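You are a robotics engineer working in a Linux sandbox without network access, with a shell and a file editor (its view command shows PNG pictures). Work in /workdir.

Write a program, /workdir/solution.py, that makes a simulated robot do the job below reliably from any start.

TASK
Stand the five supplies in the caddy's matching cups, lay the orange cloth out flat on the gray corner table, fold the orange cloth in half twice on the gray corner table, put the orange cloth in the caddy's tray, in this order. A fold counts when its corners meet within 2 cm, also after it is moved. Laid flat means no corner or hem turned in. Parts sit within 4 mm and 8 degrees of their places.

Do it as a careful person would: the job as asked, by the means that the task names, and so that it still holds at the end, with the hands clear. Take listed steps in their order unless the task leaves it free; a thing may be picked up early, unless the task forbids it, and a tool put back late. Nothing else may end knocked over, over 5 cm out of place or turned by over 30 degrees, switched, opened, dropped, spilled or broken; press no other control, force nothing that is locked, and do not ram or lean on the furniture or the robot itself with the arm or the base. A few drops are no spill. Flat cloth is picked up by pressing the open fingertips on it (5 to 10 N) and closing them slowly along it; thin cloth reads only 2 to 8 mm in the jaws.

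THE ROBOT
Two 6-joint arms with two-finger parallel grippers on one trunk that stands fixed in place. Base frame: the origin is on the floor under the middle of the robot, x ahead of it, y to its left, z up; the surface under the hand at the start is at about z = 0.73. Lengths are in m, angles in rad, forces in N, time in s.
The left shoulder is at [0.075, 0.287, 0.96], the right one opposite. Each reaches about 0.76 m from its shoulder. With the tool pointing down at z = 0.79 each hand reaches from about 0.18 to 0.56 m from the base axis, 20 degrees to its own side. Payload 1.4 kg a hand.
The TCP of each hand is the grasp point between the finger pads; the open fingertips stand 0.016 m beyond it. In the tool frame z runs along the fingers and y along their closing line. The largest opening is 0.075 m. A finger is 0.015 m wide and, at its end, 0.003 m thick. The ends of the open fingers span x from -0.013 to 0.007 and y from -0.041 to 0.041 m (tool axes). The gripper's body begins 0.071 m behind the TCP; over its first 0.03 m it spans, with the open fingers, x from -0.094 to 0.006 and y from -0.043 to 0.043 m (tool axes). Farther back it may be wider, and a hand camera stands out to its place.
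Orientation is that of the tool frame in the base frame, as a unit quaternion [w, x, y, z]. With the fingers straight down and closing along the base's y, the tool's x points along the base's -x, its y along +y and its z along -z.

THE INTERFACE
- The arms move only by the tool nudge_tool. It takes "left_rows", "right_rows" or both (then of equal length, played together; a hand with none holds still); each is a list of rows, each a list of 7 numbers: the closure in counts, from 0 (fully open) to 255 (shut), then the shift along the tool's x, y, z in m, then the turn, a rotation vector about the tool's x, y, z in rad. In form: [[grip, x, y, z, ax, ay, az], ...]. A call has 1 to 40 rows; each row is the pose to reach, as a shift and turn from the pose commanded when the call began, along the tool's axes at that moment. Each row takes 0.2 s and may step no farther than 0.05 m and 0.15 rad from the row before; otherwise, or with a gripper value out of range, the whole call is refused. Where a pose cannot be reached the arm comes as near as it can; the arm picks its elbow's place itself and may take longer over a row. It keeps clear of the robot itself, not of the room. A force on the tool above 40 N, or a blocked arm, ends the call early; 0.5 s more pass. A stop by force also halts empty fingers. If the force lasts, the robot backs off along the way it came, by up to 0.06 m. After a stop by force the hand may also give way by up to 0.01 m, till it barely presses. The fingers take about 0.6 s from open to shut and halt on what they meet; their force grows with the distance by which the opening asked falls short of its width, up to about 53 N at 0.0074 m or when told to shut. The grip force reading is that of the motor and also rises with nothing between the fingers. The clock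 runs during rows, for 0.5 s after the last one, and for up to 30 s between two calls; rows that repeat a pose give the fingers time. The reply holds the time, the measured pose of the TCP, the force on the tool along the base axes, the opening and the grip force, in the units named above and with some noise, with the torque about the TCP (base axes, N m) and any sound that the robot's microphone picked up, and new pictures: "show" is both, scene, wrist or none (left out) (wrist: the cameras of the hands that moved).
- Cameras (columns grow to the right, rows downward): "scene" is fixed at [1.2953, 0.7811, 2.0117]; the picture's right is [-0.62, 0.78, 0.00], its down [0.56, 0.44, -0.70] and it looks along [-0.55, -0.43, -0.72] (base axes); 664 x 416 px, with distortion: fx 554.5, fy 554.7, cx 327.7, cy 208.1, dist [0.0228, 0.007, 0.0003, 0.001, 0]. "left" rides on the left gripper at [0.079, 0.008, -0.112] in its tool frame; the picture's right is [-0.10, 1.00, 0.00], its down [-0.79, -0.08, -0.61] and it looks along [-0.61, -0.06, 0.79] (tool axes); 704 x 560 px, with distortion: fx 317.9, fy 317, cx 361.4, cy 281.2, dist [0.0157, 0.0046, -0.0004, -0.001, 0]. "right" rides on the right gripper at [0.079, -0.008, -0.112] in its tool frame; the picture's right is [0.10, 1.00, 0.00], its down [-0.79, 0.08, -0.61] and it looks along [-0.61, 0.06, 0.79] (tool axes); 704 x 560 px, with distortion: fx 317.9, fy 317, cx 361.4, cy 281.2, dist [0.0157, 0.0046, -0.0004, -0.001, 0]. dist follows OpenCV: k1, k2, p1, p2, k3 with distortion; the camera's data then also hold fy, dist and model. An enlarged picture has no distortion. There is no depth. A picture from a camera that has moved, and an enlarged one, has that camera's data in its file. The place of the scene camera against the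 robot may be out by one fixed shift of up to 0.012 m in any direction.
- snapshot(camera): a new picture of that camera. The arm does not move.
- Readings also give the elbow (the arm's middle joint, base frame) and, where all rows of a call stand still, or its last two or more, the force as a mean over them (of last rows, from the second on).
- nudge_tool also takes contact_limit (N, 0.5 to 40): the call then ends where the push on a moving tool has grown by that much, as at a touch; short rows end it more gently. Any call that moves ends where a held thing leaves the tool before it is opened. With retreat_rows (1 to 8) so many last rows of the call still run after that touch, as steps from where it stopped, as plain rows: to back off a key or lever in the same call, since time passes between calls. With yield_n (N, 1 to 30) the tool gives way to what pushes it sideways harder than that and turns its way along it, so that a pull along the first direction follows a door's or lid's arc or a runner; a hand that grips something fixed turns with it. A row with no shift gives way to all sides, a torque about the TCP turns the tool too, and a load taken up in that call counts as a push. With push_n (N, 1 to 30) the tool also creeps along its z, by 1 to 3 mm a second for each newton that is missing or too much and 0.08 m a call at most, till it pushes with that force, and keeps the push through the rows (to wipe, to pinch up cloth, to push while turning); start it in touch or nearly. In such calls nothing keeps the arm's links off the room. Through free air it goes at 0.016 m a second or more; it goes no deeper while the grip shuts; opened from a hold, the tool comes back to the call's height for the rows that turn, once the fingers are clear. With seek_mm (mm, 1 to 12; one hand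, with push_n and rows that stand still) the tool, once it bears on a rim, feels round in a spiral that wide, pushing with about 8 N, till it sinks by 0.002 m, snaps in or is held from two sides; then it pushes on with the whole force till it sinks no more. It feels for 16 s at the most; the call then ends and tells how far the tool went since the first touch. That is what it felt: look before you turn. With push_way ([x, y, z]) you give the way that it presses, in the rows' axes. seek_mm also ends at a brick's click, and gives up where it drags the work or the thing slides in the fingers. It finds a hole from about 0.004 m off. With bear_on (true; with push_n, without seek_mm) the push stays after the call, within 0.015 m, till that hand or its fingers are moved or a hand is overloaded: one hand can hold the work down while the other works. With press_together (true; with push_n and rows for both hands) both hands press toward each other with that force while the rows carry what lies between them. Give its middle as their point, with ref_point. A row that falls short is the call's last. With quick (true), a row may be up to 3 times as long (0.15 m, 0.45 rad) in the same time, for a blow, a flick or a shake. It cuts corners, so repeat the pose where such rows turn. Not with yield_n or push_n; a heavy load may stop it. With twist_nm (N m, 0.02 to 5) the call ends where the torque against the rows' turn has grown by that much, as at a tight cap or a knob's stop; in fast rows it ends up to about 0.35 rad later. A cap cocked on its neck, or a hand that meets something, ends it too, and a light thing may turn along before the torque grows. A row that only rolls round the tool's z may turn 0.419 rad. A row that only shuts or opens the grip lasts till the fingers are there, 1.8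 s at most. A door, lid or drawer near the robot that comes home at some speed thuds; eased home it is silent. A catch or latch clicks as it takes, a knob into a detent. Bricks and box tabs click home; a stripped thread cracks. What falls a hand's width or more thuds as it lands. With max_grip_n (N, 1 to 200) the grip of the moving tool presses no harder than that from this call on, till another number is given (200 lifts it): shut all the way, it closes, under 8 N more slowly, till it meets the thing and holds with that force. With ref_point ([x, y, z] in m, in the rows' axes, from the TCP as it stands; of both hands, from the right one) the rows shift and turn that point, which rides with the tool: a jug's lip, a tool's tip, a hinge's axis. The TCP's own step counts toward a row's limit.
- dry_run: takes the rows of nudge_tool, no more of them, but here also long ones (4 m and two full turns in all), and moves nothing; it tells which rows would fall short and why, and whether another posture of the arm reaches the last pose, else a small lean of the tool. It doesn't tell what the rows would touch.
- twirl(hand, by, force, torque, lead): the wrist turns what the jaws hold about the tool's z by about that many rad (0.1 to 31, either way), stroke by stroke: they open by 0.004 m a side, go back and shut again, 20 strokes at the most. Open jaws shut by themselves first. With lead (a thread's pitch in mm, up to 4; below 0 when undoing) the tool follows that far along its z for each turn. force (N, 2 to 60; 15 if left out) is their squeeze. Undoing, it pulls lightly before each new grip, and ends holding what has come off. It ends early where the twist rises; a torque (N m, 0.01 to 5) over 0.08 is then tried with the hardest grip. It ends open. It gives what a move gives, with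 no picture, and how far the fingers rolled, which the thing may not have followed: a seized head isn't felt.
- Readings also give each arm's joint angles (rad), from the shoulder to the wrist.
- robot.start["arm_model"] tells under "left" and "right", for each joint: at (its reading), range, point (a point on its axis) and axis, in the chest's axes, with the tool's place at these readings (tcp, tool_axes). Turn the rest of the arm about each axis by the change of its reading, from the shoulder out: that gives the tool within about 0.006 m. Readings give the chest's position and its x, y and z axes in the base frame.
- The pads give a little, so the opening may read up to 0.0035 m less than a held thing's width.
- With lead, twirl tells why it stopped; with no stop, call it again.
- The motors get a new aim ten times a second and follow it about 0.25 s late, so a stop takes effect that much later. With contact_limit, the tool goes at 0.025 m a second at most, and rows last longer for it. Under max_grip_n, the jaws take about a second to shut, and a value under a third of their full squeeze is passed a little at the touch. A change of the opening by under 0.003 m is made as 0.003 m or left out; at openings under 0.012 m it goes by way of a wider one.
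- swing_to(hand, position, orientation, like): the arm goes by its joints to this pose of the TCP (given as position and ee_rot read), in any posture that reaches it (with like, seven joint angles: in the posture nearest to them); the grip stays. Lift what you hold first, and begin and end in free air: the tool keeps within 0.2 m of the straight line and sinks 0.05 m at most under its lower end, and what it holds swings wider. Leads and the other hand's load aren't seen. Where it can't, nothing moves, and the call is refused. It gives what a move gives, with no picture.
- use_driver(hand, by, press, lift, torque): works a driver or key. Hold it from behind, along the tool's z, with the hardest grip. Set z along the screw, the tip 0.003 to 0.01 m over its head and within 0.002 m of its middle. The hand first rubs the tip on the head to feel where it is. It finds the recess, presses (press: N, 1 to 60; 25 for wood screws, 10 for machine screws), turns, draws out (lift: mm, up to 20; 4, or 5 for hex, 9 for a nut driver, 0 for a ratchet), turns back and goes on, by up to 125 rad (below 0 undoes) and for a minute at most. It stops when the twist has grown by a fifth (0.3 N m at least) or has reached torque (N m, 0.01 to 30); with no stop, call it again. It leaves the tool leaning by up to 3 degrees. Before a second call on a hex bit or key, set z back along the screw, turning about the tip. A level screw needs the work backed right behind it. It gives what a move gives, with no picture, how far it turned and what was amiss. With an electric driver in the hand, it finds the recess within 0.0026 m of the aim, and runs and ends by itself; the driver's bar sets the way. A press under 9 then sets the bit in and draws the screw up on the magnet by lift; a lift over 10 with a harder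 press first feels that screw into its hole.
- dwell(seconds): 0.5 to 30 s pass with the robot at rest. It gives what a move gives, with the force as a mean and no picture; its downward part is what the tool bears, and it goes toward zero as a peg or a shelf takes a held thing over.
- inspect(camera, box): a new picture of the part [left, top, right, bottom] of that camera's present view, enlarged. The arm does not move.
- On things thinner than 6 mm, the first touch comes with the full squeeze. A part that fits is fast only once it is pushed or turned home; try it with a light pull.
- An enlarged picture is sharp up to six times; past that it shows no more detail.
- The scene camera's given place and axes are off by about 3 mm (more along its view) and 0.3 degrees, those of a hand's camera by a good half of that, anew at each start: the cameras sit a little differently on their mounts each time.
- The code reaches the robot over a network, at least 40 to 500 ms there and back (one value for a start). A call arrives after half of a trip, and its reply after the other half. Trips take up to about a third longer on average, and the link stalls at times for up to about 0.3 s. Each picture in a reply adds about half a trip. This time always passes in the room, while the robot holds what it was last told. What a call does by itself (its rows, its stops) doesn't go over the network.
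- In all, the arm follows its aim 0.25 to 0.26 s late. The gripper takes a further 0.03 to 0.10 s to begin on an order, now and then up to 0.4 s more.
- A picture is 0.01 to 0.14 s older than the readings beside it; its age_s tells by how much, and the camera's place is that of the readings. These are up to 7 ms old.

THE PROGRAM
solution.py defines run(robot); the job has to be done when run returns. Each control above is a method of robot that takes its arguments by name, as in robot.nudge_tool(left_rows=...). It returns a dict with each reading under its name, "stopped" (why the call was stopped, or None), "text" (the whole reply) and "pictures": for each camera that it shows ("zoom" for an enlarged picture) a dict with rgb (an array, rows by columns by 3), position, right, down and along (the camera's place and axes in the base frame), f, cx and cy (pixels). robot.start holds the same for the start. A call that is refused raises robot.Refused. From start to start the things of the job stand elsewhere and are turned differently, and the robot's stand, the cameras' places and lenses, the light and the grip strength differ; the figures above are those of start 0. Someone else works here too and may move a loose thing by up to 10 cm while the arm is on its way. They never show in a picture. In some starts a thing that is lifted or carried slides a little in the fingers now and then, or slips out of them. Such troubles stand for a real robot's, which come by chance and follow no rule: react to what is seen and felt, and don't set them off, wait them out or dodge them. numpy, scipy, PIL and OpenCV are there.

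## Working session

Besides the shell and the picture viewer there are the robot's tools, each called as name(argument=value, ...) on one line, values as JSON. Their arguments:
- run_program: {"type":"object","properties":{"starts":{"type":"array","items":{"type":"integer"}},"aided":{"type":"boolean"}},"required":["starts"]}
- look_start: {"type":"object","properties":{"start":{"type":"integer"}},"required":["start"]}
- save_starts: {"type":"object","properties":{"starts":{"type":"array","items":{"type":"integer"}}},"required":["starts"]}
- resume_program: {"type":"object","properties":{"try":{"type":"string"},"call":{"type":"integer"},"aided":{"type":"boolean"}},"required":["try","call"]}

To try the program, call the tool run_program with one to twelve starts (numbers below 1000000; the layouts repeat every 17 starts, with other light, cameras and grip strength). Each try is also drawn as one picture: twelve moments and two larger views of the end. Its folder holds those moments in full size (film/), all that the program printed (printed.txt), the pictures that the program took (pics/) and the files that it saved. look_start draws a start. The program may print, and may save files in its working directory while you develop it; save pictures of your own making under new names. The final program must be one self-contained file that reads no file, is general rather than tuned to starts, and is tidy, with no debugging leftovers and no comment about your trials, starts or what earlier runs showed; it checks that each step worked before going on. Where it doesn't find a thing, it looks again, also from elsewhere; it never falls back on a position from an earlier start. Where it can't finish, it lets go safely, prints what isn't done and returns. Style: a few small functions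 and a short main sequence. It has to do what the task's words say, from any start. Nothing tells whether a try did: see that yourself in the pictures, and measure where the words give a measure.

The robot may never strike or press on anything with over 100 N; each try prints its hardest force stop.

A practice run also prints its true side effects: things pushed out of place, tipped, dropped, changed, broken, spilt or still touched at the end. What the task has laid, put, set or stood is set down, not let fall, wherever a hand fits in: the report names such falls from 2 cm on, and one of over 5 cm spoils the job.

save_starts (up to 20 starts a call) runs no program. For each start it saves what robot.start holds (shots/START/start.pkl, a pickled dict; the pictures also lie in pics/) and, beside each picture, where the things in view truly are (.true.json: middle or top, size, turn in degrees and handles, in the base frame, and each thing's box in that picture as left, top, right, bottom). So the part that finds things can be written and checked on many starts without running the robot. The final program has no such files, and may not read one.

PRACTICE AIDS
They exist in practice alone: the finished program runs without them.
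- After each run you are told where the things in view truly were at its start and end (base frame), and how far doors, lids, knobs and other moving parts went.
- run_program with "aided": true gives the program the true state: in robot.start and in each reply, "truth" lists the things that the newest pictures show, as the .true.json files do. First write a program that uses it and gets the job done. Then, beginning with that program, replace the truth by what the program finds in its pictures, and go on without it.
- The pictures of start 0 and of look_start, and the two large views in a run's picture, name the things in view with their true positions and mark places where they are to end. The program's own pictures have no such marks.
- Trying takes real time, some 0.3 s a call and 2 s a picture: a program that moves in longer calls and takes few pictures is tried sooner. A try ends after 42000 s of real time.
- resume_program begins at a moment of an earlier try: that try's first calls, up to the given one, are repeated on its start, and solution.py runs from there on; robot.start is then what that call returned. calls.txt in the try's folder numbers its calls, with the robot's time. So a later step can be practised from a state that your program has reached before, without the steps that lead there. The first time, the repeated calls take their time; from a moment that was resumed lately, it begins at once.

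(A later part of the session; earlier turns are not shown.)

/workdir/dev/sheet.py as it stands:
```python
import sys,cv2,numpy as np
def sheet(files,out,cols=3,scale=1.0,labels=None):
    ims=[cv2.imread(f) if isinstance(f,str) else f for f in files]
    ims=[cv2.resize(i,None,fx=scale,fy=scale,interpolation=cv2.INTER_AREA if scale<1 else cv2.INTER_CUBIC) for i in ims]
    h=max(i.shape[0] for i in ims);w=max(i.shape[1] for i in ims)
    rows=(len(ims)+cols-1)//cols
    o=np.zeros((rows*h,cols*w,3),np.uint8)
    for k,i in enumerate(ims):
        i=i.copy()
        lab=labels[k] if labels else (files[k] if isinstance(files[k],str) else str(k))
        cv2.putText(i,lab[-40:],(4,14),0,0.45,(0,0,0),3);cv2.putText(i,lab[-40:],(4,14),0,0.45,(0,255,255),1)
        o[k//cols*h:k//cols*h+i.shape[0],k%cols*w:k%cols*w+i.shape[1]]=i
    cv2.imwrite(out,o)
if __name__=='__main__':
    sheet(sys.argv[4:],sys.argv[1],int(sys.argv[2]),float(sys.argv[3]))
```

run_program(starts=[0,18,36,54,72,90,108,126,144,162,180,198], aided=true)

```text
start 0: the program ran to its end; ended at 228 s after 145 calls; force stops 0; side effects: none; picture: runs/031_start0/film.png
truly, at the start (base frame, m): green caddy middle [0.383, -0.144, 0.742], turned -97.0 degrees; alcohol bottle middle [0.412, -0.538, 0.748], turned -1.0 degrees; glue stick middle [0.354, -0.466, 0.778], turned -104.0 degrees; grease jar middle [0.279, -0.436, 0.758], turned -84.0 degrees; needle tube middle [0.349, -0.388, 0.773], turned -84.0 degrees; oil bottle middle [0.42, -0.341, 0.771], turned -84.0 degrees; orange cloth middle [0.554, 0.382, 0.731], its own corners [[0.41, 0.551, 0.731], [0.387, 0.249, 0.731], [0.689, 0.22, 0.731], [0.709, 0.519, 0.714]], 100% lying open; gray corner table top [0.456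, -0.085, 0.73], turned -90.0 degrees; caddy's tray top [0.348, -0.14, 0.734], turned -97.0 degrees; supplies board middle [0.349, -0.388, 0.736], turned -84.0 degrees; teal t-shirt middle [0.529, -0.59, 0.772], its own corners (two of the hem, then the upper outer ends) [[0.434, -0.6, 0.732], [0.55, -0.577, 0.731], [0.434, -0.664, 0.74], [0.452, -0.527, 0.733]], the middle of its top edge [0.613, -0.642, 0.74], 11% lying open
truly, at the end (base frame, m): green caddy middle [0.383, -0.144, 0.742], turned -97.0 degrees; alcohol bottle middle [0.412, -0.538, 0.748], turned -1.0 degrees; glue stick middle [0.354, -0.466, 0.778], turned -104.0 degrees; grease jar middle [0.279, -0.436, 0.758], turned -84.0 degrees; needle tube middle [0.349, -0.388, 0.773], turned -84.0 degrees; oil bottle middle [0.42, -0.341, 0.771], turned -84.0 degrees; orange cloth middle [0.455, 0.103, 0.739], its own corners [[0.354, 0.074, 0.731], [0.543, 0.165, 0.731], [0.546, 0.165, 0.733], [0.425, 0.114, 0.769]], 26% lying open; gray corner table top [0.456, -0.085, 0.73], turned -90.0 degrees; caddy's tray top [0.348, -0.14, 0.734], turned -97.0 degrees; supplies board middle [0.349, -0.388, 0.736], turned -84.0 degrees; teal t-shirt middle [0.529, -0.59, 0.772], its own corners (two of the hem, then the upper outer ends) [[0.434, -0.6, 0.732], [0.55, -0.577, 0.731], [0.434, -0.664, 0.74], [0.452, -0.527, 0.733]], the middle of its top edge [0.613, -0.642, 0.74], 11% lying open
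ended Failed('the cloth is out of reach')

start 18: the program ran to its end; ended at 370 s after 221 calls; force stops 0; side effects: none; picture: runs/031_start18/film.png
truly, at the start (base frame, m): green caddy middle [0.437, -0.204, 0.742], turned -76.0 degrees; alcohol bottle middle [0.362, -0.483, 0.783], turned -87.0 degrees; glue stick middle [0.363, -0.407, 0.778], turned -93.0 degrees; grease jar middle [0.413, -0.549, 0.756], turned -146.0 degrees; needle tube middle [0.436, -0.451, 0.773], turned -93.0 degrees; oil bottle middle [0.513, -0.415, 0.771], turned -93.0 degrees; orange cloth middle [0.563, 0.342, 0.731], its own corners [[0.365, 0.441, 0.731], [0.461, 0.155, 0.731], [0.751, 0.246, 0.731], [0.655, 0.532, 0.733]], 100% lying open; gray corner table top [0.526, -0.156, 0.73], turned -90.0 degrees; caddy's tray top [0.403, -0.212, 0.734], turned -76.0 degrees; supplies board middle [0.436, -0.451, 0.736], turned -93.0 degrees; teal t-shirt middle [0.6, -0.661, 0.772], its own corners (two of the hem, then the upper outer ends) [[0.504, -0.671, 0.732], [0.621, -0.648, 0.731], [0.505, -0.735, 0.74], [0.523, -0.597, 0.733]], the middle of its top edge [0.683, -0.713, 0.74], 11% lying open
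truly, at the end (base frame, m): green caddy middle [0.437, -0.204, 0.742], turned -76.0 degrees; alcohol bottle middle [0.362, -0.483, 0.783], turned -87.0 degrees; glue stick middle [0.363, -0.407, 0.778], turned -93.0 degrees; grease jar middle [0.413, -0.549, 0.756], turned -146.0 degrees; needle tube middle [0.436, -0.451, 0.773], turned -93.0 degrees; oil bottle middle [0.513, -0.415, 0.771], turned -93.0 degrees; orange cloth middle [0.46, 0.182, 0.736], its own corners [[0.541, 0.246, 0.731], [0.481, 0.276, 0.731], [0.495, 0.279, 0.731], [0.55, 0.241, 0.732]], 30% lying open; gray corner table top [0.526, -0.156, 0.73], turned -90.0 degrees; caddy's tray top [0.403, -0.212, 0.734], turned -76.0 degrees; supplies board middle [0.436, -0.451, 0.736], turned -93.0 degrees

start 36: the program ran to its end; ended at 328 s after 226 calls; force stops 0; side effects: none; picture: runs/031_start36/film.png
truly, at the start (base frame, m): green caddy middle [0.367, -0.24, 0.742], turned -72.0 degrees; alcohol bottle middle [0.32, -0.617, 0.783], turned 25.0 degrees; glue stick middle [0.296, -0.568, 0.778], turned 34.0 degrees; grease jar middle [0.224, -0.615, 0.756], turned 144.0 degrees; needle tube middle [0.34, -0.543, 0.773], turned -102.0 degrees; oil bottle middle [0.422, -0.52, 0.771], turned -102.0 degrees; orange cloth middle [0.479, 0.28, 0.731], its own corners [[0.323, 0.438, 0.731], [0.322, 0.136, 0.731], [0.626, 0.129, 0.731], [0.626, 0.431, 0.733]], 100% lying open; gray corner table top [0.456, -0.226, 0.73], turned -90.0 degrees; caddy's tray top [0.333, -0.251, 0.734], turned -72.0 degrees; supplies board middle [0.34, -0.543, 0.736], turned -102.0 degrees
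truly, at the end (base frame, m): green caddy middle [0.367, -0.24, 0.742], turned -72.0 degrees; alcohol bottle middle [0.32, -0.617, 0.783], turned 25.0 degrees; glue stick middle [0.296, -0.568, 0.778], turned 34.0 degrees; grease jar middle [0.224, -0.615, 0.756], turned 144.0 degrees; needle tube middle [0.34, -0.543, 0.773], turned -102.0 degrees; oil bottle middle [0.422, -0.52, 0.771], turned -102.0 degrees; orange cloth middle [0.487, 0.217, 0.746], its own corners [[0.555, 0.244, 0.735], [0.523, 0.267, 0.731], [0.532, 0.266, 0.731], [0.563, 0.24, 0.731]], 17% lying open; gray corner table top [0.456, -0.226, 0.73], turned -90.0 degrees; caddy's tray top [0.333, -0.251, 0.734], turned -72.0 degrees; supplies board middle [0.34, -0.543, 0.736], turned -102.0 degrees

start 54: the program ran to its end; ended at 352 s after 239 calls; force stops 0; side effects: none; picture: runs/031_start54/film.png
truly, at the start (base frame, m): green caddy middle [0.33, -0.234, 0.742], turned -78.0 degrees; alcohol bottle middle [0.491, -0.486, 0.748], turned -91.0 degrees; glue stick middle [0.31, -0.553, 0.778], turned -151.0 degrees; grease jar middle [0.21, -0.584, 0.756], turned 16.0 degrees; needle tube middle [0.299, -0.495, 0.773], turned -94.0 degrees; oil bottle middle [0.336, -0.634, 0.74], turned -4.0 degrees; orange cloth middle [0.435, 0.264, 0.731], its own corners [[0.356, 0.471, 0.731], [0.233, 0.195, 0.731], [0.508, 0.066, 0.731], [0.63, 0.342, 0.733]], 100% lying open; gray corner table top [0.42, -0.191, 0.73], turned -90.0 degrees; caddy's tray top [0.296, -0.241, 0.734], turned -78.0 degrees; supplies board middle [0.299, -0.495, 0.736], turned -94.0 degrees; teal t-shirt middle [0.493, -0.696, 0.772], its own corners (two of the hem, then the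 upper outer ends) [[0.398, -0.706, 0.732], [0.515, -0.683, 0.731], [0.399, -0.77, 0.74], [0.417, -0.633, 0.733]], the middle of its top edge [0.577, -0.749, 0.74], 11% lying open
truly, at the end (base frame, m): green caddy middle [0.33, -0.234, 0.742], turned -78.0 degrees; alcohol bottle middle [0.491, -0.486, 0.748], turned -91.0 degrees; glue stick middle [0.31, -0.553, 0.778], turned -151.0 degrees; grease jar middle [0.21, -0.584, 0.756], turned 16.0 degrees; needle tube middle [0.299, -0.495, 0.773], turned -94.0 degrees; oil bottle middle [0.336, -0.634, 0.74], turned -4.0 degrees; orange cloth middle [0.47, 0.185, 0.735], its own corners [[0.526, 0.259, 0.755], [0.531, 0.27, 0.731], [0.545, 0.263, 0.731], [0.547, 0.228, 0.743]], 29% lying open; gray corner table top [0.42, -0.191, 0.73], turned -90.0 degrees; caddy's tray top [0.296, -0.241, 0.734], turned -78.0 degrees; supplies board middle [0.299, -0.495, 0.736], turned -94.0 degrees; teal t-shirt middle [0.493, -0.696, 0.772], its own corners (two of the hem, then the upper outer ends) [[0.398, -0.706, 0.732], [0.515, -0.683, 0.731], [0.399, -0.77, 0.74], [0.417, -0.633, 0.733]], the middle of its top edge [0.577, -0.749, 0.74], 11% lying open

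start 72: the program ran to its end; ended at 351 s after 189 calls; force stops 1, the hardest at 40 N; side effects: none; picture: runs/031_start72/film.png
truly, at the start (base frame, m): green caddy middle [0.433, -0.077, 0.742], turned -71.0 degrees; alcohol bottle middle [0.362, -0.584, 0.748], turned 0.0 degrees; glue stick middle [0.442, -0.556, 0.743], turned -178.0 degrees; grease jar middle [0.257, -0.513, 0.758], turned 166.0 degrees; needle tube middle [0.36, -0.433, 0.773], turned -87.0 degrees; oil bottle middle [0.433, -0.389, 0.771], turned -87.0 degrees; orange cloth middle [0.574, 0.335, 0.731], its own corners [[0.425, 0.499, 0.731], [0.411, 0.197, 0.731], [0.714, 0.177, 0.731], [0.728, 0.479, 0.733]], 100% lying open; gray corner table top [0.491, -0.12, 0.73], turned -90.0 degrees; caddy's tray top [0.4, -0.088, 0.734], turned -71.0 degrees; supplies board middle [0.361, -0.433, 0.736], turned -87.0 degrees
truly, at the end (base frame, m): green caddy middle [0.433, -0.077, 0.742], turned -71.0 degrees; alcohol bottle middle [0.362, -0.584, 0.748], turned 0.0 degrees; glue stick middle [0.442, -0.556, 0.743], turned -178.0 degrees; grease jar middle [0.257, -0.513, 0.758], turned 166.0 degrees; needle tube middle [0.36, -0.433, 0.773], turned -87.0 degrees; oil bottle middle [0.433, -0.389, 0.771], turned -87.0 degrees; orange cloth middle [0.458, 0.271, 0.744], its own corners [[0.528, 0.309, 0.768], [0.479, 0.3, 0.749], [0.488, 0.321, 0.743], [0.53, 0.334, 0.731]], 22% lying open; gray corner table top [0.491, -0.12, 0.73], turned -90.0 degrees; caddy's tray top [0.4, -0.088, 0.734], turned -71.0 degrees; supplies board middle [0.361, -0.433, 0.736], turned -87.0 degrees; teal t-shirt middle [0.564, -0.625, 0.772], its own corners (two of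 the hem, then the upper outer ends) [[0.469, -0.635, 0.732], [0.586, -0.613, 0.731], [0.47, -0.7, 0.74], [0.488, -0.562, 0.733]], the middle of its top edge [0.648, -0.678, 0.74], 11% lying open

start 90: the program ran to its end; ended at 304 s after 193 calls; force stops 0; side effects: none; picture: runs/031_start90/film.png
truly, at the start (base frame, m): green caddy middle [0.367, -0.172, 0.742], turned -87.0 degrees; alcohol bottle middle [0.51, -0.393, 0.748], turned -82.0 degrees; glue stick middle [0.253, -0.408, 0.778], turned -87.0 degrees; grease jar middle [0.258, -0.488, 0.758], turned -87.0 degrees; needle tube middle [0.33, -0.444, 0.773], turned -87.0 degrees; oil bottle middle [0.318, -0.507, 0.771], turned 61.0 degrees; orange cloth middle [0.467, 0.307, 0.731], its own corners [[0.262, 0.392, 0.731], [0.379, 0.113, 0.731], [0.661, 0.224, 0.731], [0.545, 0.503, 0.733]], 100% lying open; gray corner table top [0.456, -0.156, 0.73], turned -90.0 degrees; caddy's tray top [0.332, -0.174, 0.734], turned -87.0 degrees; supplies board middle [0.33, -0.444, 0.736], turned -87.0 degrees; teal t-shirt middle [0.529, -0.661, 0.772], its own corners (two of the hem, then the upper outer ends) [[0.434, -0.671, 0.732], [0.55, -0.648, 0.731], [0.434, -0.735, 0.74], [0.452, -0.597, 0.733]], the middle of its top edge [0.613, -0.713, 0.74], 11% lying open
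truly, at the end (base frame, m): green caddy middle [0.367, -0.172, 0.742], turned -87.0 degrees; alcohol bottle middle [0.51, -0.393, 0.748], turned -82.0 degrees; glue stick middle [0.253, -0.408, 0.778], turned -87.0 degrees; grease jar middle [0.258, -0.488, 0.758], turned -87.0 degrees; needle tube middle [0.33, -0.444, 0.773], turned -87.0 degrees; oil bottle middle [0.318, -0.507, 0.771], turned 61.0 degrees; orange cloth middle [0.475, 0.194, 0.735], its own corners [[0.539, 0.288, 0.733], [0.51, 0.272, 0.731], [0.523, 0.271, 0.731], [0.552, 0.268, 0.733]], 29% lying open; gray corner table top [0.456, -0.156, 0.73], turned -90.0 degrees; caddy's tray top [0.332, -0.174, 0.734], turned -87.0 degrees; supplies board middle [0.33, -0.444, 0.736], turned -87.0 degrees; teal t-shirt middle [0.529, -0.661, 0.772], its own corners (two of the hem, then the upper outer ends) [[0.434, -0.671, 0.732], [0.55, -0.648, 0.731], [0.434, -0.735, 0.74], [0.452, -0.597, 0.733]], the middle of its top edge [0.613, -0.713, 0.74], 11% lying open

start 108: the program ran to its end; ended at 313 s after 204 calls; force stops 0; side effects: none; picture: runs/031_start108/film.png
truly, at the start (base frame, m): green caddy middle [0.414, -0.076, 0.742], turned -111.0 degrees; alcohol bottle middle [0.546, -0.496, 0.748], turned 86.0 degrees; glue stick middle [0.226, -0.506, 0.772], turned -94.0 degrees; grease jar middle [0.313, -0.508, 0.757], turned 144.0 degrees; needle tube middle [0.361, -0.42, 0.773], turned -90.0 degrees; oil bottle middle [0.436, -0.38, 0.771], turned -90.0 degrees; orange cloth middle [0.576, 0.319, 0.731], its own corners [[0.451, 0.501, 0.731], [0.396, 0.204, 0.731], [0.694, 0.144, 0.731], [0.748, 0.441, 0.733]], 100% lying open; gray corner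 table top [0.491, -0.12, 0.73], turned -90.0 degrees; caddy's tray top [0.381, -0.064, 0.734], turned -111.0 degrees; supplies board middle [0.361, -0.42, 0.736], turned -90.0 degrees; teal t-shirt middle [0.564, -0.625, 0.772], its own corners (two of the hem, then the upper outer ends) [[0.469, -0.635, 0.732], [0.586, -0.613, 0.731], [0.47, -0.7, 0.74], [0.488, -0.562, 0.733]], the middle of its top edge [0.648, -0.678, 0.74], 11% lying open
truly, at the end (base frame, m): green caddy middle [0.414, -0.076, 0.742], turned -111.0 degrees; alcohol bottle middle [0.546, -0.496, 0.748], turned 86.0 degrees; glue stick middle [0.226, -0.506, 0.772], turned -94.0 degrees; grease jar middle [0.313, -0.508, 0.757], turned 144.0 degrees; needle tube middle [0.361, -0.42, 0.773], turned -90.0 degrees; oil bottle middle [0.436, -0.38, 0.771], turned -90.0 degrees; orange cloth middle [0.454, 0.242, 0.739], its own corners [[0.474, 0.351, 0.741], [0.492, 0.283, 0.731], [0.506, 0.298, 0.732], [0.534, 0.321, 0.731]], 30% lying open; gray corner table top [0.491, -0.12, 0.73], turned -90.0 degrees; caddy's tray top [0.381, -0.063, 0.734], turned -111.0 degrees; supplies board middle [0.361, -0.42, 0.736], turned -90.0 degrees; teal t-shirt middle [0.564, -0.625, 0.772], its own corners (two of the hem, then the upper outer ends) [[0.469, -0.635, 0.732], [0.586, -0.613, 0.731], [0.47, -0.7, 0.74], [0.488, -0.562, 0.733]], the middle of its top edge [0.648, -0.678, 0.74], 11% lying open

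start 126: the program ran to its end; ended at 400 s after 218 calls; force stops 0; side effects: none; picture: runs/031_start126/film.png
truly, at the start (base frame, m): green caddy middle [0.366, -0.118, 0.742], turned -70.0 degrees; alcohol bottle middle [0.396, -0.557, 0.777], turned -10.0 degrees; glue stick middle [0.458, -0.519, 0.778], turned -8.0 degrees; grease jar middle [0.238, -0.557, 0.752], turned 30.0 degrees; needle tube middle [0.364, -0.444, 0.773], turned -102.0 degrees; oil bottle middle [0.344, -0.509, 0.771], turned -2.0 degrees; orange cloth middle [0.465, 0.316, 0.731], its own corners [[0.301, 0.465, 0.731], [0.315, 0.163, 0.731], [0.619, 0.172, 0.731], [0.604, 0.474, 0.733]], 100% lying open; gray corner table top [0.456, -0.156, 0.73], turned -90.0 degrees; caddy's tray top [0.333, -0.13, 0.734], turned -70.0 degrees; supplies board middle [0.364, -0.444, 0.736], turned -102.0 degrees
truly, at the end (base frame, m): green caddy middle [0.366, -0.118, 0.742], turned -70.0 degrees; alcohol bottle middle [0.396, -0.557, 0.777], turned -10.0 degrees; glue stick middle [0.458, -0.519, 0.778], turned -8.0 degrees; grease jar middle [0.238, -0.557, 0.752], turned 30.0 degrees; needle tube middle [0.364, -0.444, 0.773], turned -102.0 degrees; oil bottle middle [0.344, -0.509, 0.771], turned -2.0 degrees; orange cloth middle [0.474, 0.273, 0.745], its own corners [[0.527, 0.312, 0.736], [0.522, 0.326, 0.731], [0.526, 0.324, 0.732], [0.528, 0.325, 0.733]], 17% lying open; gray corner table top [0.456, -0.156, 0.73], turned -90.0 degrees; caddy's tray top [0.333, -0.13, 0.734], turned -70.0 degrees; supplies board middle [0.364, -0.444, 0.736], turned -102.0 degrees; teal t-shirt middle [0.529, -0.661, 0.772], its own corners (two of the hem,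 then the upper outer ends) [[0.434, -0.671, 0.732], [0.55, -0.648, 0.731], [0.434, -0.735, 0.74], [0.452, -0.597, 0.733]], the middle of its top edge [0.613, -0.713, 0.74], 11% lying open

start 144: the program ran to its end; ended at 320 s after 213 calls; force stops 0; side effects: none; picture: runs/031_start144/film.png
truly, at the start (base frame, m): green caddy middle [0.349, -0.195, 0.742], turned -96.0 degrees; alcohol bottle middle [0.386, -0.565, 0.783], turned 32.0 degrees; glue stick middle [0.22, -0.447, 0.778], turned -90.0 degrees; grease jar middle [0.182, -0.56, 0.758], turned 28.0 degrees; needle tube middle [0.295, -0.487, 0.773], turned -90.0 degrees; oil bottle middle [0.295, -0.611, 0.74], turned 4.0 degrees; orange cloth middle [0.526, 0.305, 0.73], its own corners [[0.389, 0.48, 0.731], [0.354, 0.179, 0.731], [0.655, 0.138, 0.731], [0.662, 0.41, 0.674]], 100% lying open; gray corner table top [0.42, -0.191, 0.73], turned -90.0 degrees; caddy's tray top [0.315, -0.191, 0.734], turned -96.0 degrees; supplies board middle [0.295, -0.487, 0.736], turned -90.0 degrees; teal t-shirt middle [0.493, -0.696, 0.772], its own corners (two of the hem, then the upper outer ends) [[0.398, -0.706, 0.732], [0.515, -0.683, 0.731], [0.399, -0.77, 0.74], [0.417, -0.633, 0.733]], the middle of its top edge [0.577, -0.749, 0.74], 11% lying open
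truly, at the end (base frame, m): green caddy middle [0.349, -0.195, 0.742], turned -96.0 degrees; alcohol bottle middle [0.386, -0.565, 0.783], turned 32.0 degrees; glue stick middle [0.22, -0.447, 0.778], turned -90.0 degrees; grease jar middle [0.182, -0.56, 0.758], turned 28.0 degrees; needle tube middle [0.295, -0.487, 0.773], turned -90.0 degrees; oil bottle middle [0.295, -0.611, 0.74], turned 4.0 degrees; orange cloth middle [0.491, 0.221, 0.745], its own corners [[0.553, 0.244, 0.759], [0.525, 0.278, 0.731], [0.554, 0.26, 0.733], [0.55, 0.268, 0.753]], 18% lying open; gray corner table top [0.42, -0.191, 0.73], turned -90.0 degrees; caddy's tray top [0.315, -0.191, 0.734], turned -96.0 degrees; supplies board middle [0.295, -0.487, 0.736], turned -90.0 degrees; teal t-shirt middle [0.493, -0.696, 0.772], its own corners (two of the hem, then the upper outer ends) [[0.398, -0.706, 0.732], [0.515, -0.683, 0.731], [0.399, -0.77, 0.74], [0.417, -0.633, 0.733]], the middle of its top edge [0.577, -0.749, 0.74], 11% lying open

start 162: the program ran to its end; ended at 355 s after 207 calls; force stops 0; side effects: none; picture: runs/031_start162/film.png
truly, at the start (base frame, m): green caddy middle [0.37, -0.129, 0.742], turned -68.0 degrees; alcohol bottle middle [0.528, -0.44, 0.748], turned -96.0 degrees; glue stick middle [0.202, -0.548, 0.772], turned -51.0 degrees; grease jar middle [0.289, -0.539, 0.756], turned -14.0 degrees; needle tube middle [0.337, -0.444, 0.773], turned -87.0 degrees; oil bottle middle [0.419, -0.56, 0.765], turned -41.0 degrees; orange cloth middle [0.549, 0.335, 0.73], its own corners [[0.386, 0.485, 0.731], [0.4, 0.183, 0.731], [0.704, 0.192, 0.731], [0.672, 0.476, 0.689]], 100% lying open; gray corner table top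 [0.456, -0.156, 0.73], turned -90.0 degrees; caddy's tray top [0.337, -0.143, 0.734], turned -68.0 degrees; supplies board middle [0.337, -0.444, 0.736], turned -87.0 degrees; teal t-shirt middle [0.529, -0.661, 0.772], its own corners (two of the hem, then the upper outer ends) [[0.434, -0.671, 0.732], [0.55, -0.648, 0.731], [0.434, -0.735, 0.74], [0.452, -0.597, 0.733]], the middle of its top edge [0.613, -0.713, 0.74], 11% lying open
truly, at the end (base frame, m): green caddy middle [0.37, -0.129, 0.742], turned -68.0 degrees; alcohol bottle middle [0.528, -0.44, 0.748], turned -96.0 degrees; glue stick middle [0.202, -0.548, 0.772], turned -51.0 degrees; grease jar middle [0.289, -0.539, 0.756], turned -14.0 degrees; needle tube middle [0.337, -0.444, 0.773], turned -87.0 degrees; oil bottle middle [0.419, -0.56, 0.765], turned -41.0 degrees; orange cloth middle [0.473, 0.234, 0.735], its own corners [[0.542, 0.326, 0.731], [0.535, 0.3, 0.731], [0.529, 0.303, 0.732], [0.561, 0.298, 0.731]], 30% lying open; gray corner table top [0.456, -0.156, 0.73], turned -90.0 degrees; caddy's tray top [0.337, -0.143, 0.734], turned -68.0 degrees; supplies board middle [0.337, -0.444, 0.736], turned -87.0 degrees; teal t-shirt middle [0.529, -0.661, 0.772], its own corners (two of the hem, then the upper outer ends) [[0.434, -0.671, 0.732], [0.55, -0.648, 0.731], [0.434, -0.735, 0.74], [0.452, -0.597, 0.733]], the middle of its top edge [0.613, -0.713, 0.74], 11% lying open

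start 180: the program ran to its end; ended at 350 s after 201 calls; force stops 0; side effects: none; picture: runs/031_start180/film.png
truly, at the start (base frame, m): green caddy middle [0.381, -0.235, 0.742], turned -94.0 degrees; alcohol bottle middle [0.399, -0.608, 0.748], turned 179.0 degrees; glue stick middle [0.19, -0.554, 0.772], turned 122.0 degrees; grease jar middle [0.282, -0.534, 0.758], turned 28.0 degrees; needle tube middle [0.325, -0.455, 0.773], turned -90.0 degrees; oil bottle middle [0.452, -0.471, 0.765], turned 20.0 degrees; orange cloth middle [0.47, 0.351, 0.731], its own corners [[0.298, 0.491, 0.731], [0.33, 0.19, 0.731], [0.633, 0.217, 0.731], [0.6, 0.517, 0.733]], 100% lying open; gray corner table top [0.456, -0.156, 0.73], turned -90.0 degrees; caddy's tray top [0.346, -0.233, 0.734], turned -94.0 degrees; supplies board middle [0.325, -0.455, 0.736], turned -90.0 degrees; teal t-shirt middle [0.529, -0.661, 0.772], its own corners (two of the hem, then the upper outer ends) [[0.434, -0.671, 0.732], [0.55, -0.648, 0.731], [0.434, -0.735, 0.74], [0.452, -0.597, 0.733]], the middle of its top edge [0.613, -0.713, 0.74], 11% lying open
truly, at the end (base frame, m): green caddy middle [0.381, -0.235, 0.742], turned -94.0 degrees; alcohol bottle middle [0.399, -0.608, 0.748], turned 179.0 degrees; glue stick middle [0.19, -0.554, 0.772], turned 122.0 degrees; grease jar middle [0.282, -0.534, 0.758], turned 28.0 degrees; needle tube middle [0.325, -0.455, 0.773], turned -90.0 degrees; oil bottle middle [0.452, -0.471, 0.765], turned 20.0 degrees; orange cloth middle [0.479, 0.178, 0.734], its own corners [[0.56, 0.261, 0.739], [0.524, 0.251, 0.731], [0.537, 0.244, 0.731], [0.568, 0.243, 0.735]], 29% lying open; gray corner table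 top [0.456, -0.156, 0.73], turned -90.0 degrees; caddy's tray top [0.346, -0.233, 0.734], turned -94.0 degrees; supplies board middle [0.325, -0.455, 0.736], turned -90.0 degrees; teal t-shirt middle [0.529, -0.661, 0.772], its own corners (two of the hem, then the upper outer ends) [[0.434, -0.671, 0.732], [0.55, -0.648, 0.731], [0.434, -0.735, 0.74], [0.452, -0.597, 0.733]], the middle of its top edge [0.613, -0.713, 0.74], 11% lying open

start 198: the program ran to its end; ended at 310 s after 203 calls; force stops 0; side effects: none; picture: runs/031_start198/film.png
truly, at the start (base frame, m): green caddy middle [0.324, -0.187, 0.742], turned -94.0 degrees; alcohol bottle middle [0.369, -0.512, 0.783], turned -86.0 degrees; glue stick middle [0.241, -0.617, 0.743], turned 4.0 degrees; grease jar middle [0.341, -0.571, 0.756], turned -36.0 degrees; needle tube middle [0.292, -0.477, 0.773], turned -86.0 degrees; oil bottle middle [0.428, -0.473, 0.765], turned 171.0 degrees; orange cloth middle [0.436, 0.296, 0.731], its own corners [[0.289, 0.461, 0.731], [0.272, 0.16, 0.731], [0.575, 0.137, 0.731], [0.591, 0.439, 0.733]], 100% lying open; gray corner table top [0.42, -0.191, 0.73], turned -90.0 degrees; caddy's tray top [0.289, -0.185, 0.734], turned -94.0 degrees; supplies board middle [0.292, -0.477, 0.736], turned -86.0 degrees; teal t-shirt middle [0.493, -0.696, 0.772], its own corners (two of the hem, then the upper outer ends) [[0.398, -0.706, 0.732], [0.515, -0.683, 0.731], [0.399, -0.77, 0.74], [0.417, -0.633, 0.733]], the middle of its top edge [0.577, -0.749, 0.74], 11% lying open
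truly, at the end (base frame, m): green caddy middle [0.324, -0.187, 0.742], turned -94.0 degrees; alcohol bottle middle [0.369, -0.512, 0.783], turned -86.0 degrees; glue stick middle [0.241, -0.617, 0.743], turned 4.0 degrees; grease jar middle [0.341, -0.571, 0.756], turned -36.0 degrees; needle tube middle [0.292, -0.477, 0.773], turned -86.0 degrees; oil bottle middle [0.428, -0.473, 0.765], turned 171.0 degrees; orange cloth middle [0.477, 0.228, 0.747], its own corners [[0.536, 0.259, 0.747], [0.515, 0.263, 0.751], [0.526, 0.258, 0.752], [0.546, 0.243, 0.74]], 17% lying open; gray corner table top [0.42, -0.191, 0.73], turned -90.0 degrees; caddy's tray top [0.289, -0.185, 0.734], turned -94.0 degrees; supplies board middle [0.292, -0.477, 0.736], turned -86.0 degrees; teal t-shirt middle [0.493, -0.696, 0.772], its own corners (two of the hem, then the upper outer ends) [[0.398, -0.706, 0.732], [0.515, -0.683, 0.731], [0.399, -0.77, 0.74], [0.417, -0.633, 0.733]], the middle of its top edge [0.577, -0.749, 0.74], 11% lying open
```

```bash
cd /workdir; for s in 0 18 36 54 72 90 108 126 144 162 180 198; do echo == $s; grep -vE "seen|spot|laid 4| up |aheld|hang [0-9]|one sides" runs/031_start$s/log.txt | sed 's/ sides//; s/\[\[/[/g; s/\]\]/]/g; s/ pinch .*\] \[\([0-9.,]*\)\]$/ w \1/' | cut -d' ' -f2- | cut -c1-190; done
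```

```text
== 0
lay 40 [24,25,300] | H [110,125] lag 0 [18,20] | teeth [8,16] pin True
 w 2.1,2.1
 hang (51,17) (55,6) [-18,4,-7],[-14,5,-9]
 held (40,17) (40,6) [0,3],[4,5]
fold1 [0,4],[4,5] top 16
turned [283,146,303,148] mid [482,155] yaw -7
turned [293,142,299,148] mid [496,164] yaw -4
 w 2.5,0.0
 apex loop 222 hem 144 end 119 yaw -9 -16 B [488,176] [15,-6],[-240,-72] hands [50,2,120],[-44,22,129]
down 45 42 [30,-2,1],[32,-2,3],[-113,-146,2],[-66,-83,36]
fold2 =212/212 [76,36,1],[79,36,3],[-113,-56,1],[-42,-16,39] top 40
packet [201,276,218,33] mid [809,462] yaw 0
== 18
lay 40 [14,30,500] | H [120,130] lag 0 [18,20] | teeth [8,11,11] pin True
 w 1.6,2.2
 hang (55,17) (55,6) [-3,1,1],[-4,2,-7]
 held (40,17) (40,6) [-1,3],[1,3]
fold1 [-2,3],[1,3] top 16
turned [303,144,306,151] mid [487,167] yaw -10
turned [294,147,308,148] mid [485,169] yaw -6
 w 2.4,2.7
 apex loop 118 hem 138 end 148 yaw 10 3 B [463,256] [-3,-9],[-4,-7] hands [-64,14,129],[-18,-8,134]
down 28 48 [-4,-8,1],[-5,-7,2],[-16,-14,22],[-23,-14,14]
fold2 =39/39 [-18,3,1],[-19,5,2],[16,-11,11],[20,3,10] top 41
packet [127,166,166,163] mid [439,171] yaw 8
 scoop ['r'] [37] [8,-3] [8,6] [19,8] [19,8] [32,1] [38,10] moved [0,0] w [1.9] 
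 scoop ['l'] [37] [-4,-4] [12,6] [20,6] [21,8] [33,5] [39,22] moved [9,0] w [3.2] 
relaid =77/77 [-36,16,1],[-22,19,1],[24,-15,1],[33,-20,2] top 22
packet [146,148,168,149] mid [471,195] yaw 2
== 36
lay 55 [24,25,300] | H [130,135] lag 0 [18,20] | teeth [8,16] pin True
 w 2.1,2.1
 hang (51,17) (55,6) [-9,4,-7],[-19,5,-7]
 held (55,17) (55,6) [-2,4],[1,4]
fold1 [-2,4],[2,4] top 15
turned [290,152,310,152] mid [485,141] yaw -1
turned [292,152,310,154] mid [489,159] yaw -1
 w 0.0,3.4
 apex loop 171 hem 193 end 121 yaw 15 16 B [457,277] [-1,16],[-9,23] hands [-15,-36,141],[28,21,138]
down 18 59 [9,14,1],[4,23,2],[-17,4,38],[-17,3,35]
fold2 =33/31 [-5,5,1],[-10,12,2],[1,-8,21],[13,-10,11] top 46
packet [144,136,142,162] mid [428,212] yaw 2
 scoop ['r'] [37] [7,1] [11,15] [24,12] [34,20] moved [4,-3] w [0.0] 
 scoop ['l'] [37] [-1,3] [12,19] [27,13] [32,26] moved [9,-4] w [2.6] 
relaid =48/48 [-20,13,1],[-11,12,1],[12,-10,5],[20,-14,1] top 41
packet [165,87,161,72] mid [501,214] yaw -21
== 54
lay 40 [24,25,300] | H [100,110],[125,135] lag 0 [18,20] | teeth [8,11,11] pin True
 w 1.9,1.9
 hang (51,17) (55,6) [-1,4,-8],[-27,7,-11]
 held (40,17) (40,6) [0,5],[-20,4]
fold1 [-1,5],[-20,4] top 16
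turned [239,144,301,152] mid [461,154] yaw -16
turned [222,154,302,151] mid [474,160] yaw -8
turned [217,153,301,151] mid [476,159] yaw -6
 w 1.9,1.9
 apex loop 149 hem 171 end 140 yaw 0 6 B [488,263] [2,0],[5,2] hands [-35,-15,106],[-13,-30,111]
 apex loop 128 hem 149 end 140 yaw 0 5 B [488,263] [2,0],[5,2] hands [-49,-16,127],[-31,-35,131]
down 35 42 [8,4,1],[11,6,3],[-18,-4,19],[-9,-13,18]
fold2 =31/24 [0,-1,1],[2,1,3],[-10,9,29],[7,-8,11] top 34
packet [125,170,142,158] mid [456,165] yaw 6
 scoop ['r'] [37] [7,6] [10,15] [17,21] [21,15] [32,13] [38,22] moved [0,0] w [1.2] 
 scoop ['l'] [37] [-8,-2] [6,3] [21,9] [20,9] [34,5] [38,23] moved [16,-11] w [2.5] 
relaid =46/44 [-6,15,1],[8,8,1],[-11,4,25],[10,-27,13] top 38
packet [158,139,146,154] mid [473,180] yaw 2
== 72
lay 40 [14,30,500] | H [110,125] lag 25 [22,0] | teeth [8,16] pin False
 w 2.1,2.1
 hang (51,29) (55,6) [-8,7,-6],[-6,12,-15]
 held (40,29) (40,6) [-13,21],[-1,31]
fold1 [-13,21],[0,29] top 24
turned [289,142,308,135] mid [487,216] yaw -1
 w 3.4,1.6
 apex loop 112 hem 160 end 149 yaw 2 -5 B [475,266] [-17,-11],[1,5] hands [-63,34,123],[-4,1,127]
down 23 54 [-22,-12,0],[-9,7,1],[-23,-4,20],[-17,-7,21]
fold2 =55/55 [-23,-8,1],[-8,9,1],[0,4,25],[32,-6,3] top 47
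packet [118,128,144,145] mid [444,184] yaw 3
MOVE stopped in row 5 (right hand): the force on the tool passed its limit at 40 N (the reading
 scoop ['r','l'] [37,37] [-5,4],[-5,0] [7,17],[10,18] [30,26],[21,2] [37,25],[33,24] moved [0,0] w [1.0,3.9] 
relaid =63/61 [-27,-16,19],[-18,5,13],[22,-7,38],[24,18,1] top 40
packet [177,131,177,53] mid [467,254] yaw 0
== 90
lay 55 [24,25,300] | H [120,130] lag 25 [22,0] | teeth [8,11,11] pin False
 w 2.2,2.2
 hang (55,17) (55,6) [0,5,-6],[-22,6,-11]
 held (55,17) (55,6) [-1,3],[3,4]
fold1 [-1,3],[3,4] top 16
turned [296,142,305,154] mid [476,163] yaw 0
 w 2.8,2.0
 apex loop 135 hem 162 end 148 yaw 2 -4 B [469,220] [3,5],[5,5] hands [-33,21,127],[0,3,132]
down 40 54 [10,7,1],[12,8,3],[-19,-2,21],[-19,-6,17]
fold2 =79/77 [13,5,1],[15,6,3],[-52,-7,25],[25,-4,5] top 36
packet [138,155,120,156] mid [438,163] yaw 0
 scoop ['r','l'] [37,37] [9,4],[-3,2] [5,11],[13,14] [22,20],[20,10] [21,14],[20,13] [31,12],[35,12] [38,22],[36,23] moved [15,1] w [2.0,3.4] 
relaid =42/42 [-21,-3,1],[-8,-4,1],[8,13,3],[21,-7,3] top 22
packet [164,161,155,146] mid [479,185] yaw 11
== 108
lay 40 [24,25,300] | H [130,135] lag 25 [22,0] | teeth [8,16] pin True
 w 2.0,2.0
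 hang (51,29) (55,6) [-9,11,-7],[-12,15,-7]
 held (40,29) (40,6) [-12,28],[-8,14]
fold1 [-12,27],[-7,13] top 21
turned [290,138,306,135] mid [488,224] yaw 4
 w 3.1,2.4
 apex loop 101 hem 139 end 148 yaw 12 2 B [441,283] [-9,-24],[3,-2] hands [-65,36,140],[5,-9,137]
down 24 65 [-12,-20,1],[3,0,2],[-26,-1,32],[-24,-3,31]
fold2 =47/33 [-5,-15,1],[7,7,1],[-18,3,42],[16,5,8] top 42
packet [100,149,121,151] mid [403,204] yaw 15
 scoop ['r'] [37] [4,1] [7,6] [30,17] [34,18] moved [-1,3] w [3.1] 
 scoop ['l'] [37] [2,-1] [12,15] [24,4] [32,22] moved [1,-1] w [3.7] 
relaid =71/70 [-10,-30,1],[4,-15,2],[-28,38,11],[32,8,1] top 35
packet [160,114,151,155] mid [465,247] yaw 11
== 126
lay 40 [14,30,500] | H [100,110],[125,135] lag 25 [22,0] | teeth [8,11,11] pin True
 w 2.3,2.3
 hang (47,19) (55,6) [-22,0,-9],[-15,2,-6]
 held (40,19) (40,6) [1,1],[1,2]
fold1 [0,0],[1,1] top 15
turned [288,142,304,150] mid [478,166] yaw -1
 w 0.0,3.8
 apex loop 179 hem 137 end 136 yaw -1 3 B [488,277] [6,7],[0,13] hands [0,-34,108],[-43,-50,112]
 apex loop 165 hem 112 end 137 yaw -1 3 B [488,277] [6,7],[0,13] hands [-13,-35,126],[-65,-49,132]
down 15 48 [13,1,1],[8,6,3],[-9,-3,31],[-10,2,34]
fold2 =18/11 [1,0,1],[-4,6,1],[-3,-3,15],[5,-1,16] top 46
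packet [146,142,146,148] mid [440,198] yaw 0
 scoop ['r'] [37] [8,-1] [7,3] [19,13] [20,8] [34,9] [42,20] moved [-1,-1] w [0.0] 
 scoop ['l'] [37] [-1,3] [11,14] [18,8] [20,14] [36,15] [36,24] moved [13,-5] w [3.2] 
relaid =15/14 [-4,4,1],[0,2,2],[1,-10,6],[2,3,3] top 45
packet [163,115,130,48] mid [477,260] yaw 0
== 144
lay 55 [24,25,300] | H [110,125] lag 0 [13,30] | teeth [8,16] pin True
 w 1.9,2.3
 hang (51,17) (55,6) [-8,6,-7],[-12,8,-12]
 held (55,17) (55,6) [-3,4],[3,4]
fold1 [-3,4],[3,4] top 16
turned [299,149,306,153] mid [488,166] yaw -15
turned [295,150,309,152] mid [486,171] yaw -3
 w 2.7,2.3
 apex loop 137 hem 153 end 144 yaw 5 3 B [475,264] [0,4],[2,6] hands [-44,-2,119],[-14,-15,127]
down 29 54 [1,5,1],[4,8,3],[-12,-4,25],[-22,-5,16]
fold2 =44/26 [-2,7,1],[1,10,3],[6,-16,38],[-4,-2,28] top 38
packet [131,150,129,146] mid [459,190] yaw 4
 scoop ['r'] [37] [8,6] [8,19] [23,13] [36,26] moved [-1,-2] w [0.0] 
 scoop ['l'] [37] [11,10] [9,20] [28,11] [32,28] moved [14,-2] w [1.5] 
relaid =52/44 [-21,16,1],[8,-3,3],[7,-19,29],[4,6,23] top 43
packet [164,112,107,87] mid [499,216] yaw -21
== 162
lay 40 [24,25,300] | H [120,130] lag 0 [13,30] | teeth [8,11,11] pin False
 w 2.1,2.1
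 hang (47,15) (55,6) [-22,-1,-8],[-4,2,-11]
 held (40,15) (40,6) [0,0],[7,0]
fold1 [-1,-1],[6,1] top 16
turned [283,150,298,152] mid [488,176] yaw -11
turned [298,150,290,150] mid [495,182] yaw -5
 w 2.3,2.1
 apex loop 117 hem 149 end 143 yaw 6 2 B [472,271] [8,0],[2,2] hands [-61,10,128],[-14,-3,134]
down 20 48 [8,6,1],[2,8,2],[-8,-8,22],[-8,-14,17]
fold2 =40/33 [-7,8,1],[-14,9,2],[11,-2,22],[11,-14,24] top 43
packet [130,172,144,142] mid [450,172] yaw 17
 scoop ['r','l'] [37,37] [7,1],[0,0] [7,3],[11,10] [20,15],[19,6] [20,12],[20,11] [32,5],[36,11] [38,12],[35,23] moved [15,1] w [2.5,3.7] 
relaid =33/33 [-7,-7,1],[-13,-4,2],[0,19,1],[19,-9,1] top 20
packet [158,164,137,156] mid [479,234] yaw 5
== 180
lay 40 [14,30,500] | H [130,135] lag 0 [13,30] | teeth [8,16] pin False
 w 1.9,2.2
 hang (55,17) (55,6) [-2,4,-7],[-39,5,-7]
 held (40,17) (40,6) [0,4],[1,5]
fold1 [0,3],[1,5] top 15
turned [239,147,301,150] mid [470,146] yaw -16
turned [290,142,297,150] mid [492,160] yaw -2
 w 2.9,1.7
 apex loop 130 hem 144 end 146 yaw 3 -4 B [469,235] [-1,-2],[2,-1] hands [-43,10,138],[-18,-10,137]
down 38 48 [0,-2,1],[2,-1,3],[-13,-12,24],[-12,-18,19]
fold2 =40/40 [-16,-2,1],[-13,-1,2],[7,6,11],[24,-2,5] top 26
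packet [141,149,159,150] mid [458,159] yaw 8
 scoop ['r','l'] [37,37] [6,4],[-3,0] [10,23],[6,13] [26,17],[30,12] [35,27],[31,24] moved [15,-4] w [2.4,1.9] 
relaid =44/44 [-23,1,1],[-10,-6,1],[13,11,9],[21,-7,5] top 22
packet [162,156,167,142] mid [488,180] yaw 2
== 198
lay 55 [24,25,300] | H [100,110],[125,135] lag 0 [13,30] | teeth [8,11,11] pin False
 w 2.0,2.2
 hang (51,17) (55,6) [-9,5,-8],[-20,7,-8]
 held (55,17) (55,6) [-3,5],[3,6]
fold1 [-3,5],[2,6] top 16
turned [290,158,308,145] mid [484,154] yaw -0
 w 3.0,2.8
 apex loop 128 hem 156 end 148 yaw 1 0 B [486,238] [-4,0],[-1,3] hands [-51,5,109],[-20,-25,113]
 apex loop 119 hem 136 end 148 yaw 1 1 B [487,238] [-5,0],[-2,3] hands [-58,6,125],[-43,-25,131]
down 34 48 [7,-1,1],[11,1,3],[-15,2,30],[-14,-3,26]
fold2 =40/40 [-16,-4,1],[-13,-1,2],[6,8,3],[24,-2,7] top 38
packet [136,147,154,148] mid [482,144] yaw 3
 scoop ['r','l'] [37,37] [9,1],[-1,2] [8,6],[10,10] [17,14],[24,15] [21,12],[18,8] [33,5],[31,8] [38,15],[37,26] moved [10,-3] w [0.0,3.0] 
relaid =38/36 [-16,7,21],[-5,2,22],[5,3,17],[15,-13,10] top 40
packet [155,113,119,113] mid [496,220] yaw -28
```

```bash
cd /workdir; f=""; for s in 126 36 144 198 162; do for z in apex fold2 a0 relaid; do f="$f $(ls runs/031_start$s/z*_$z.jpg | tail -1)"; done; done; python dev/sheet.py dev/s1.png 4 .52 $f
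```

```text
(no output)
```

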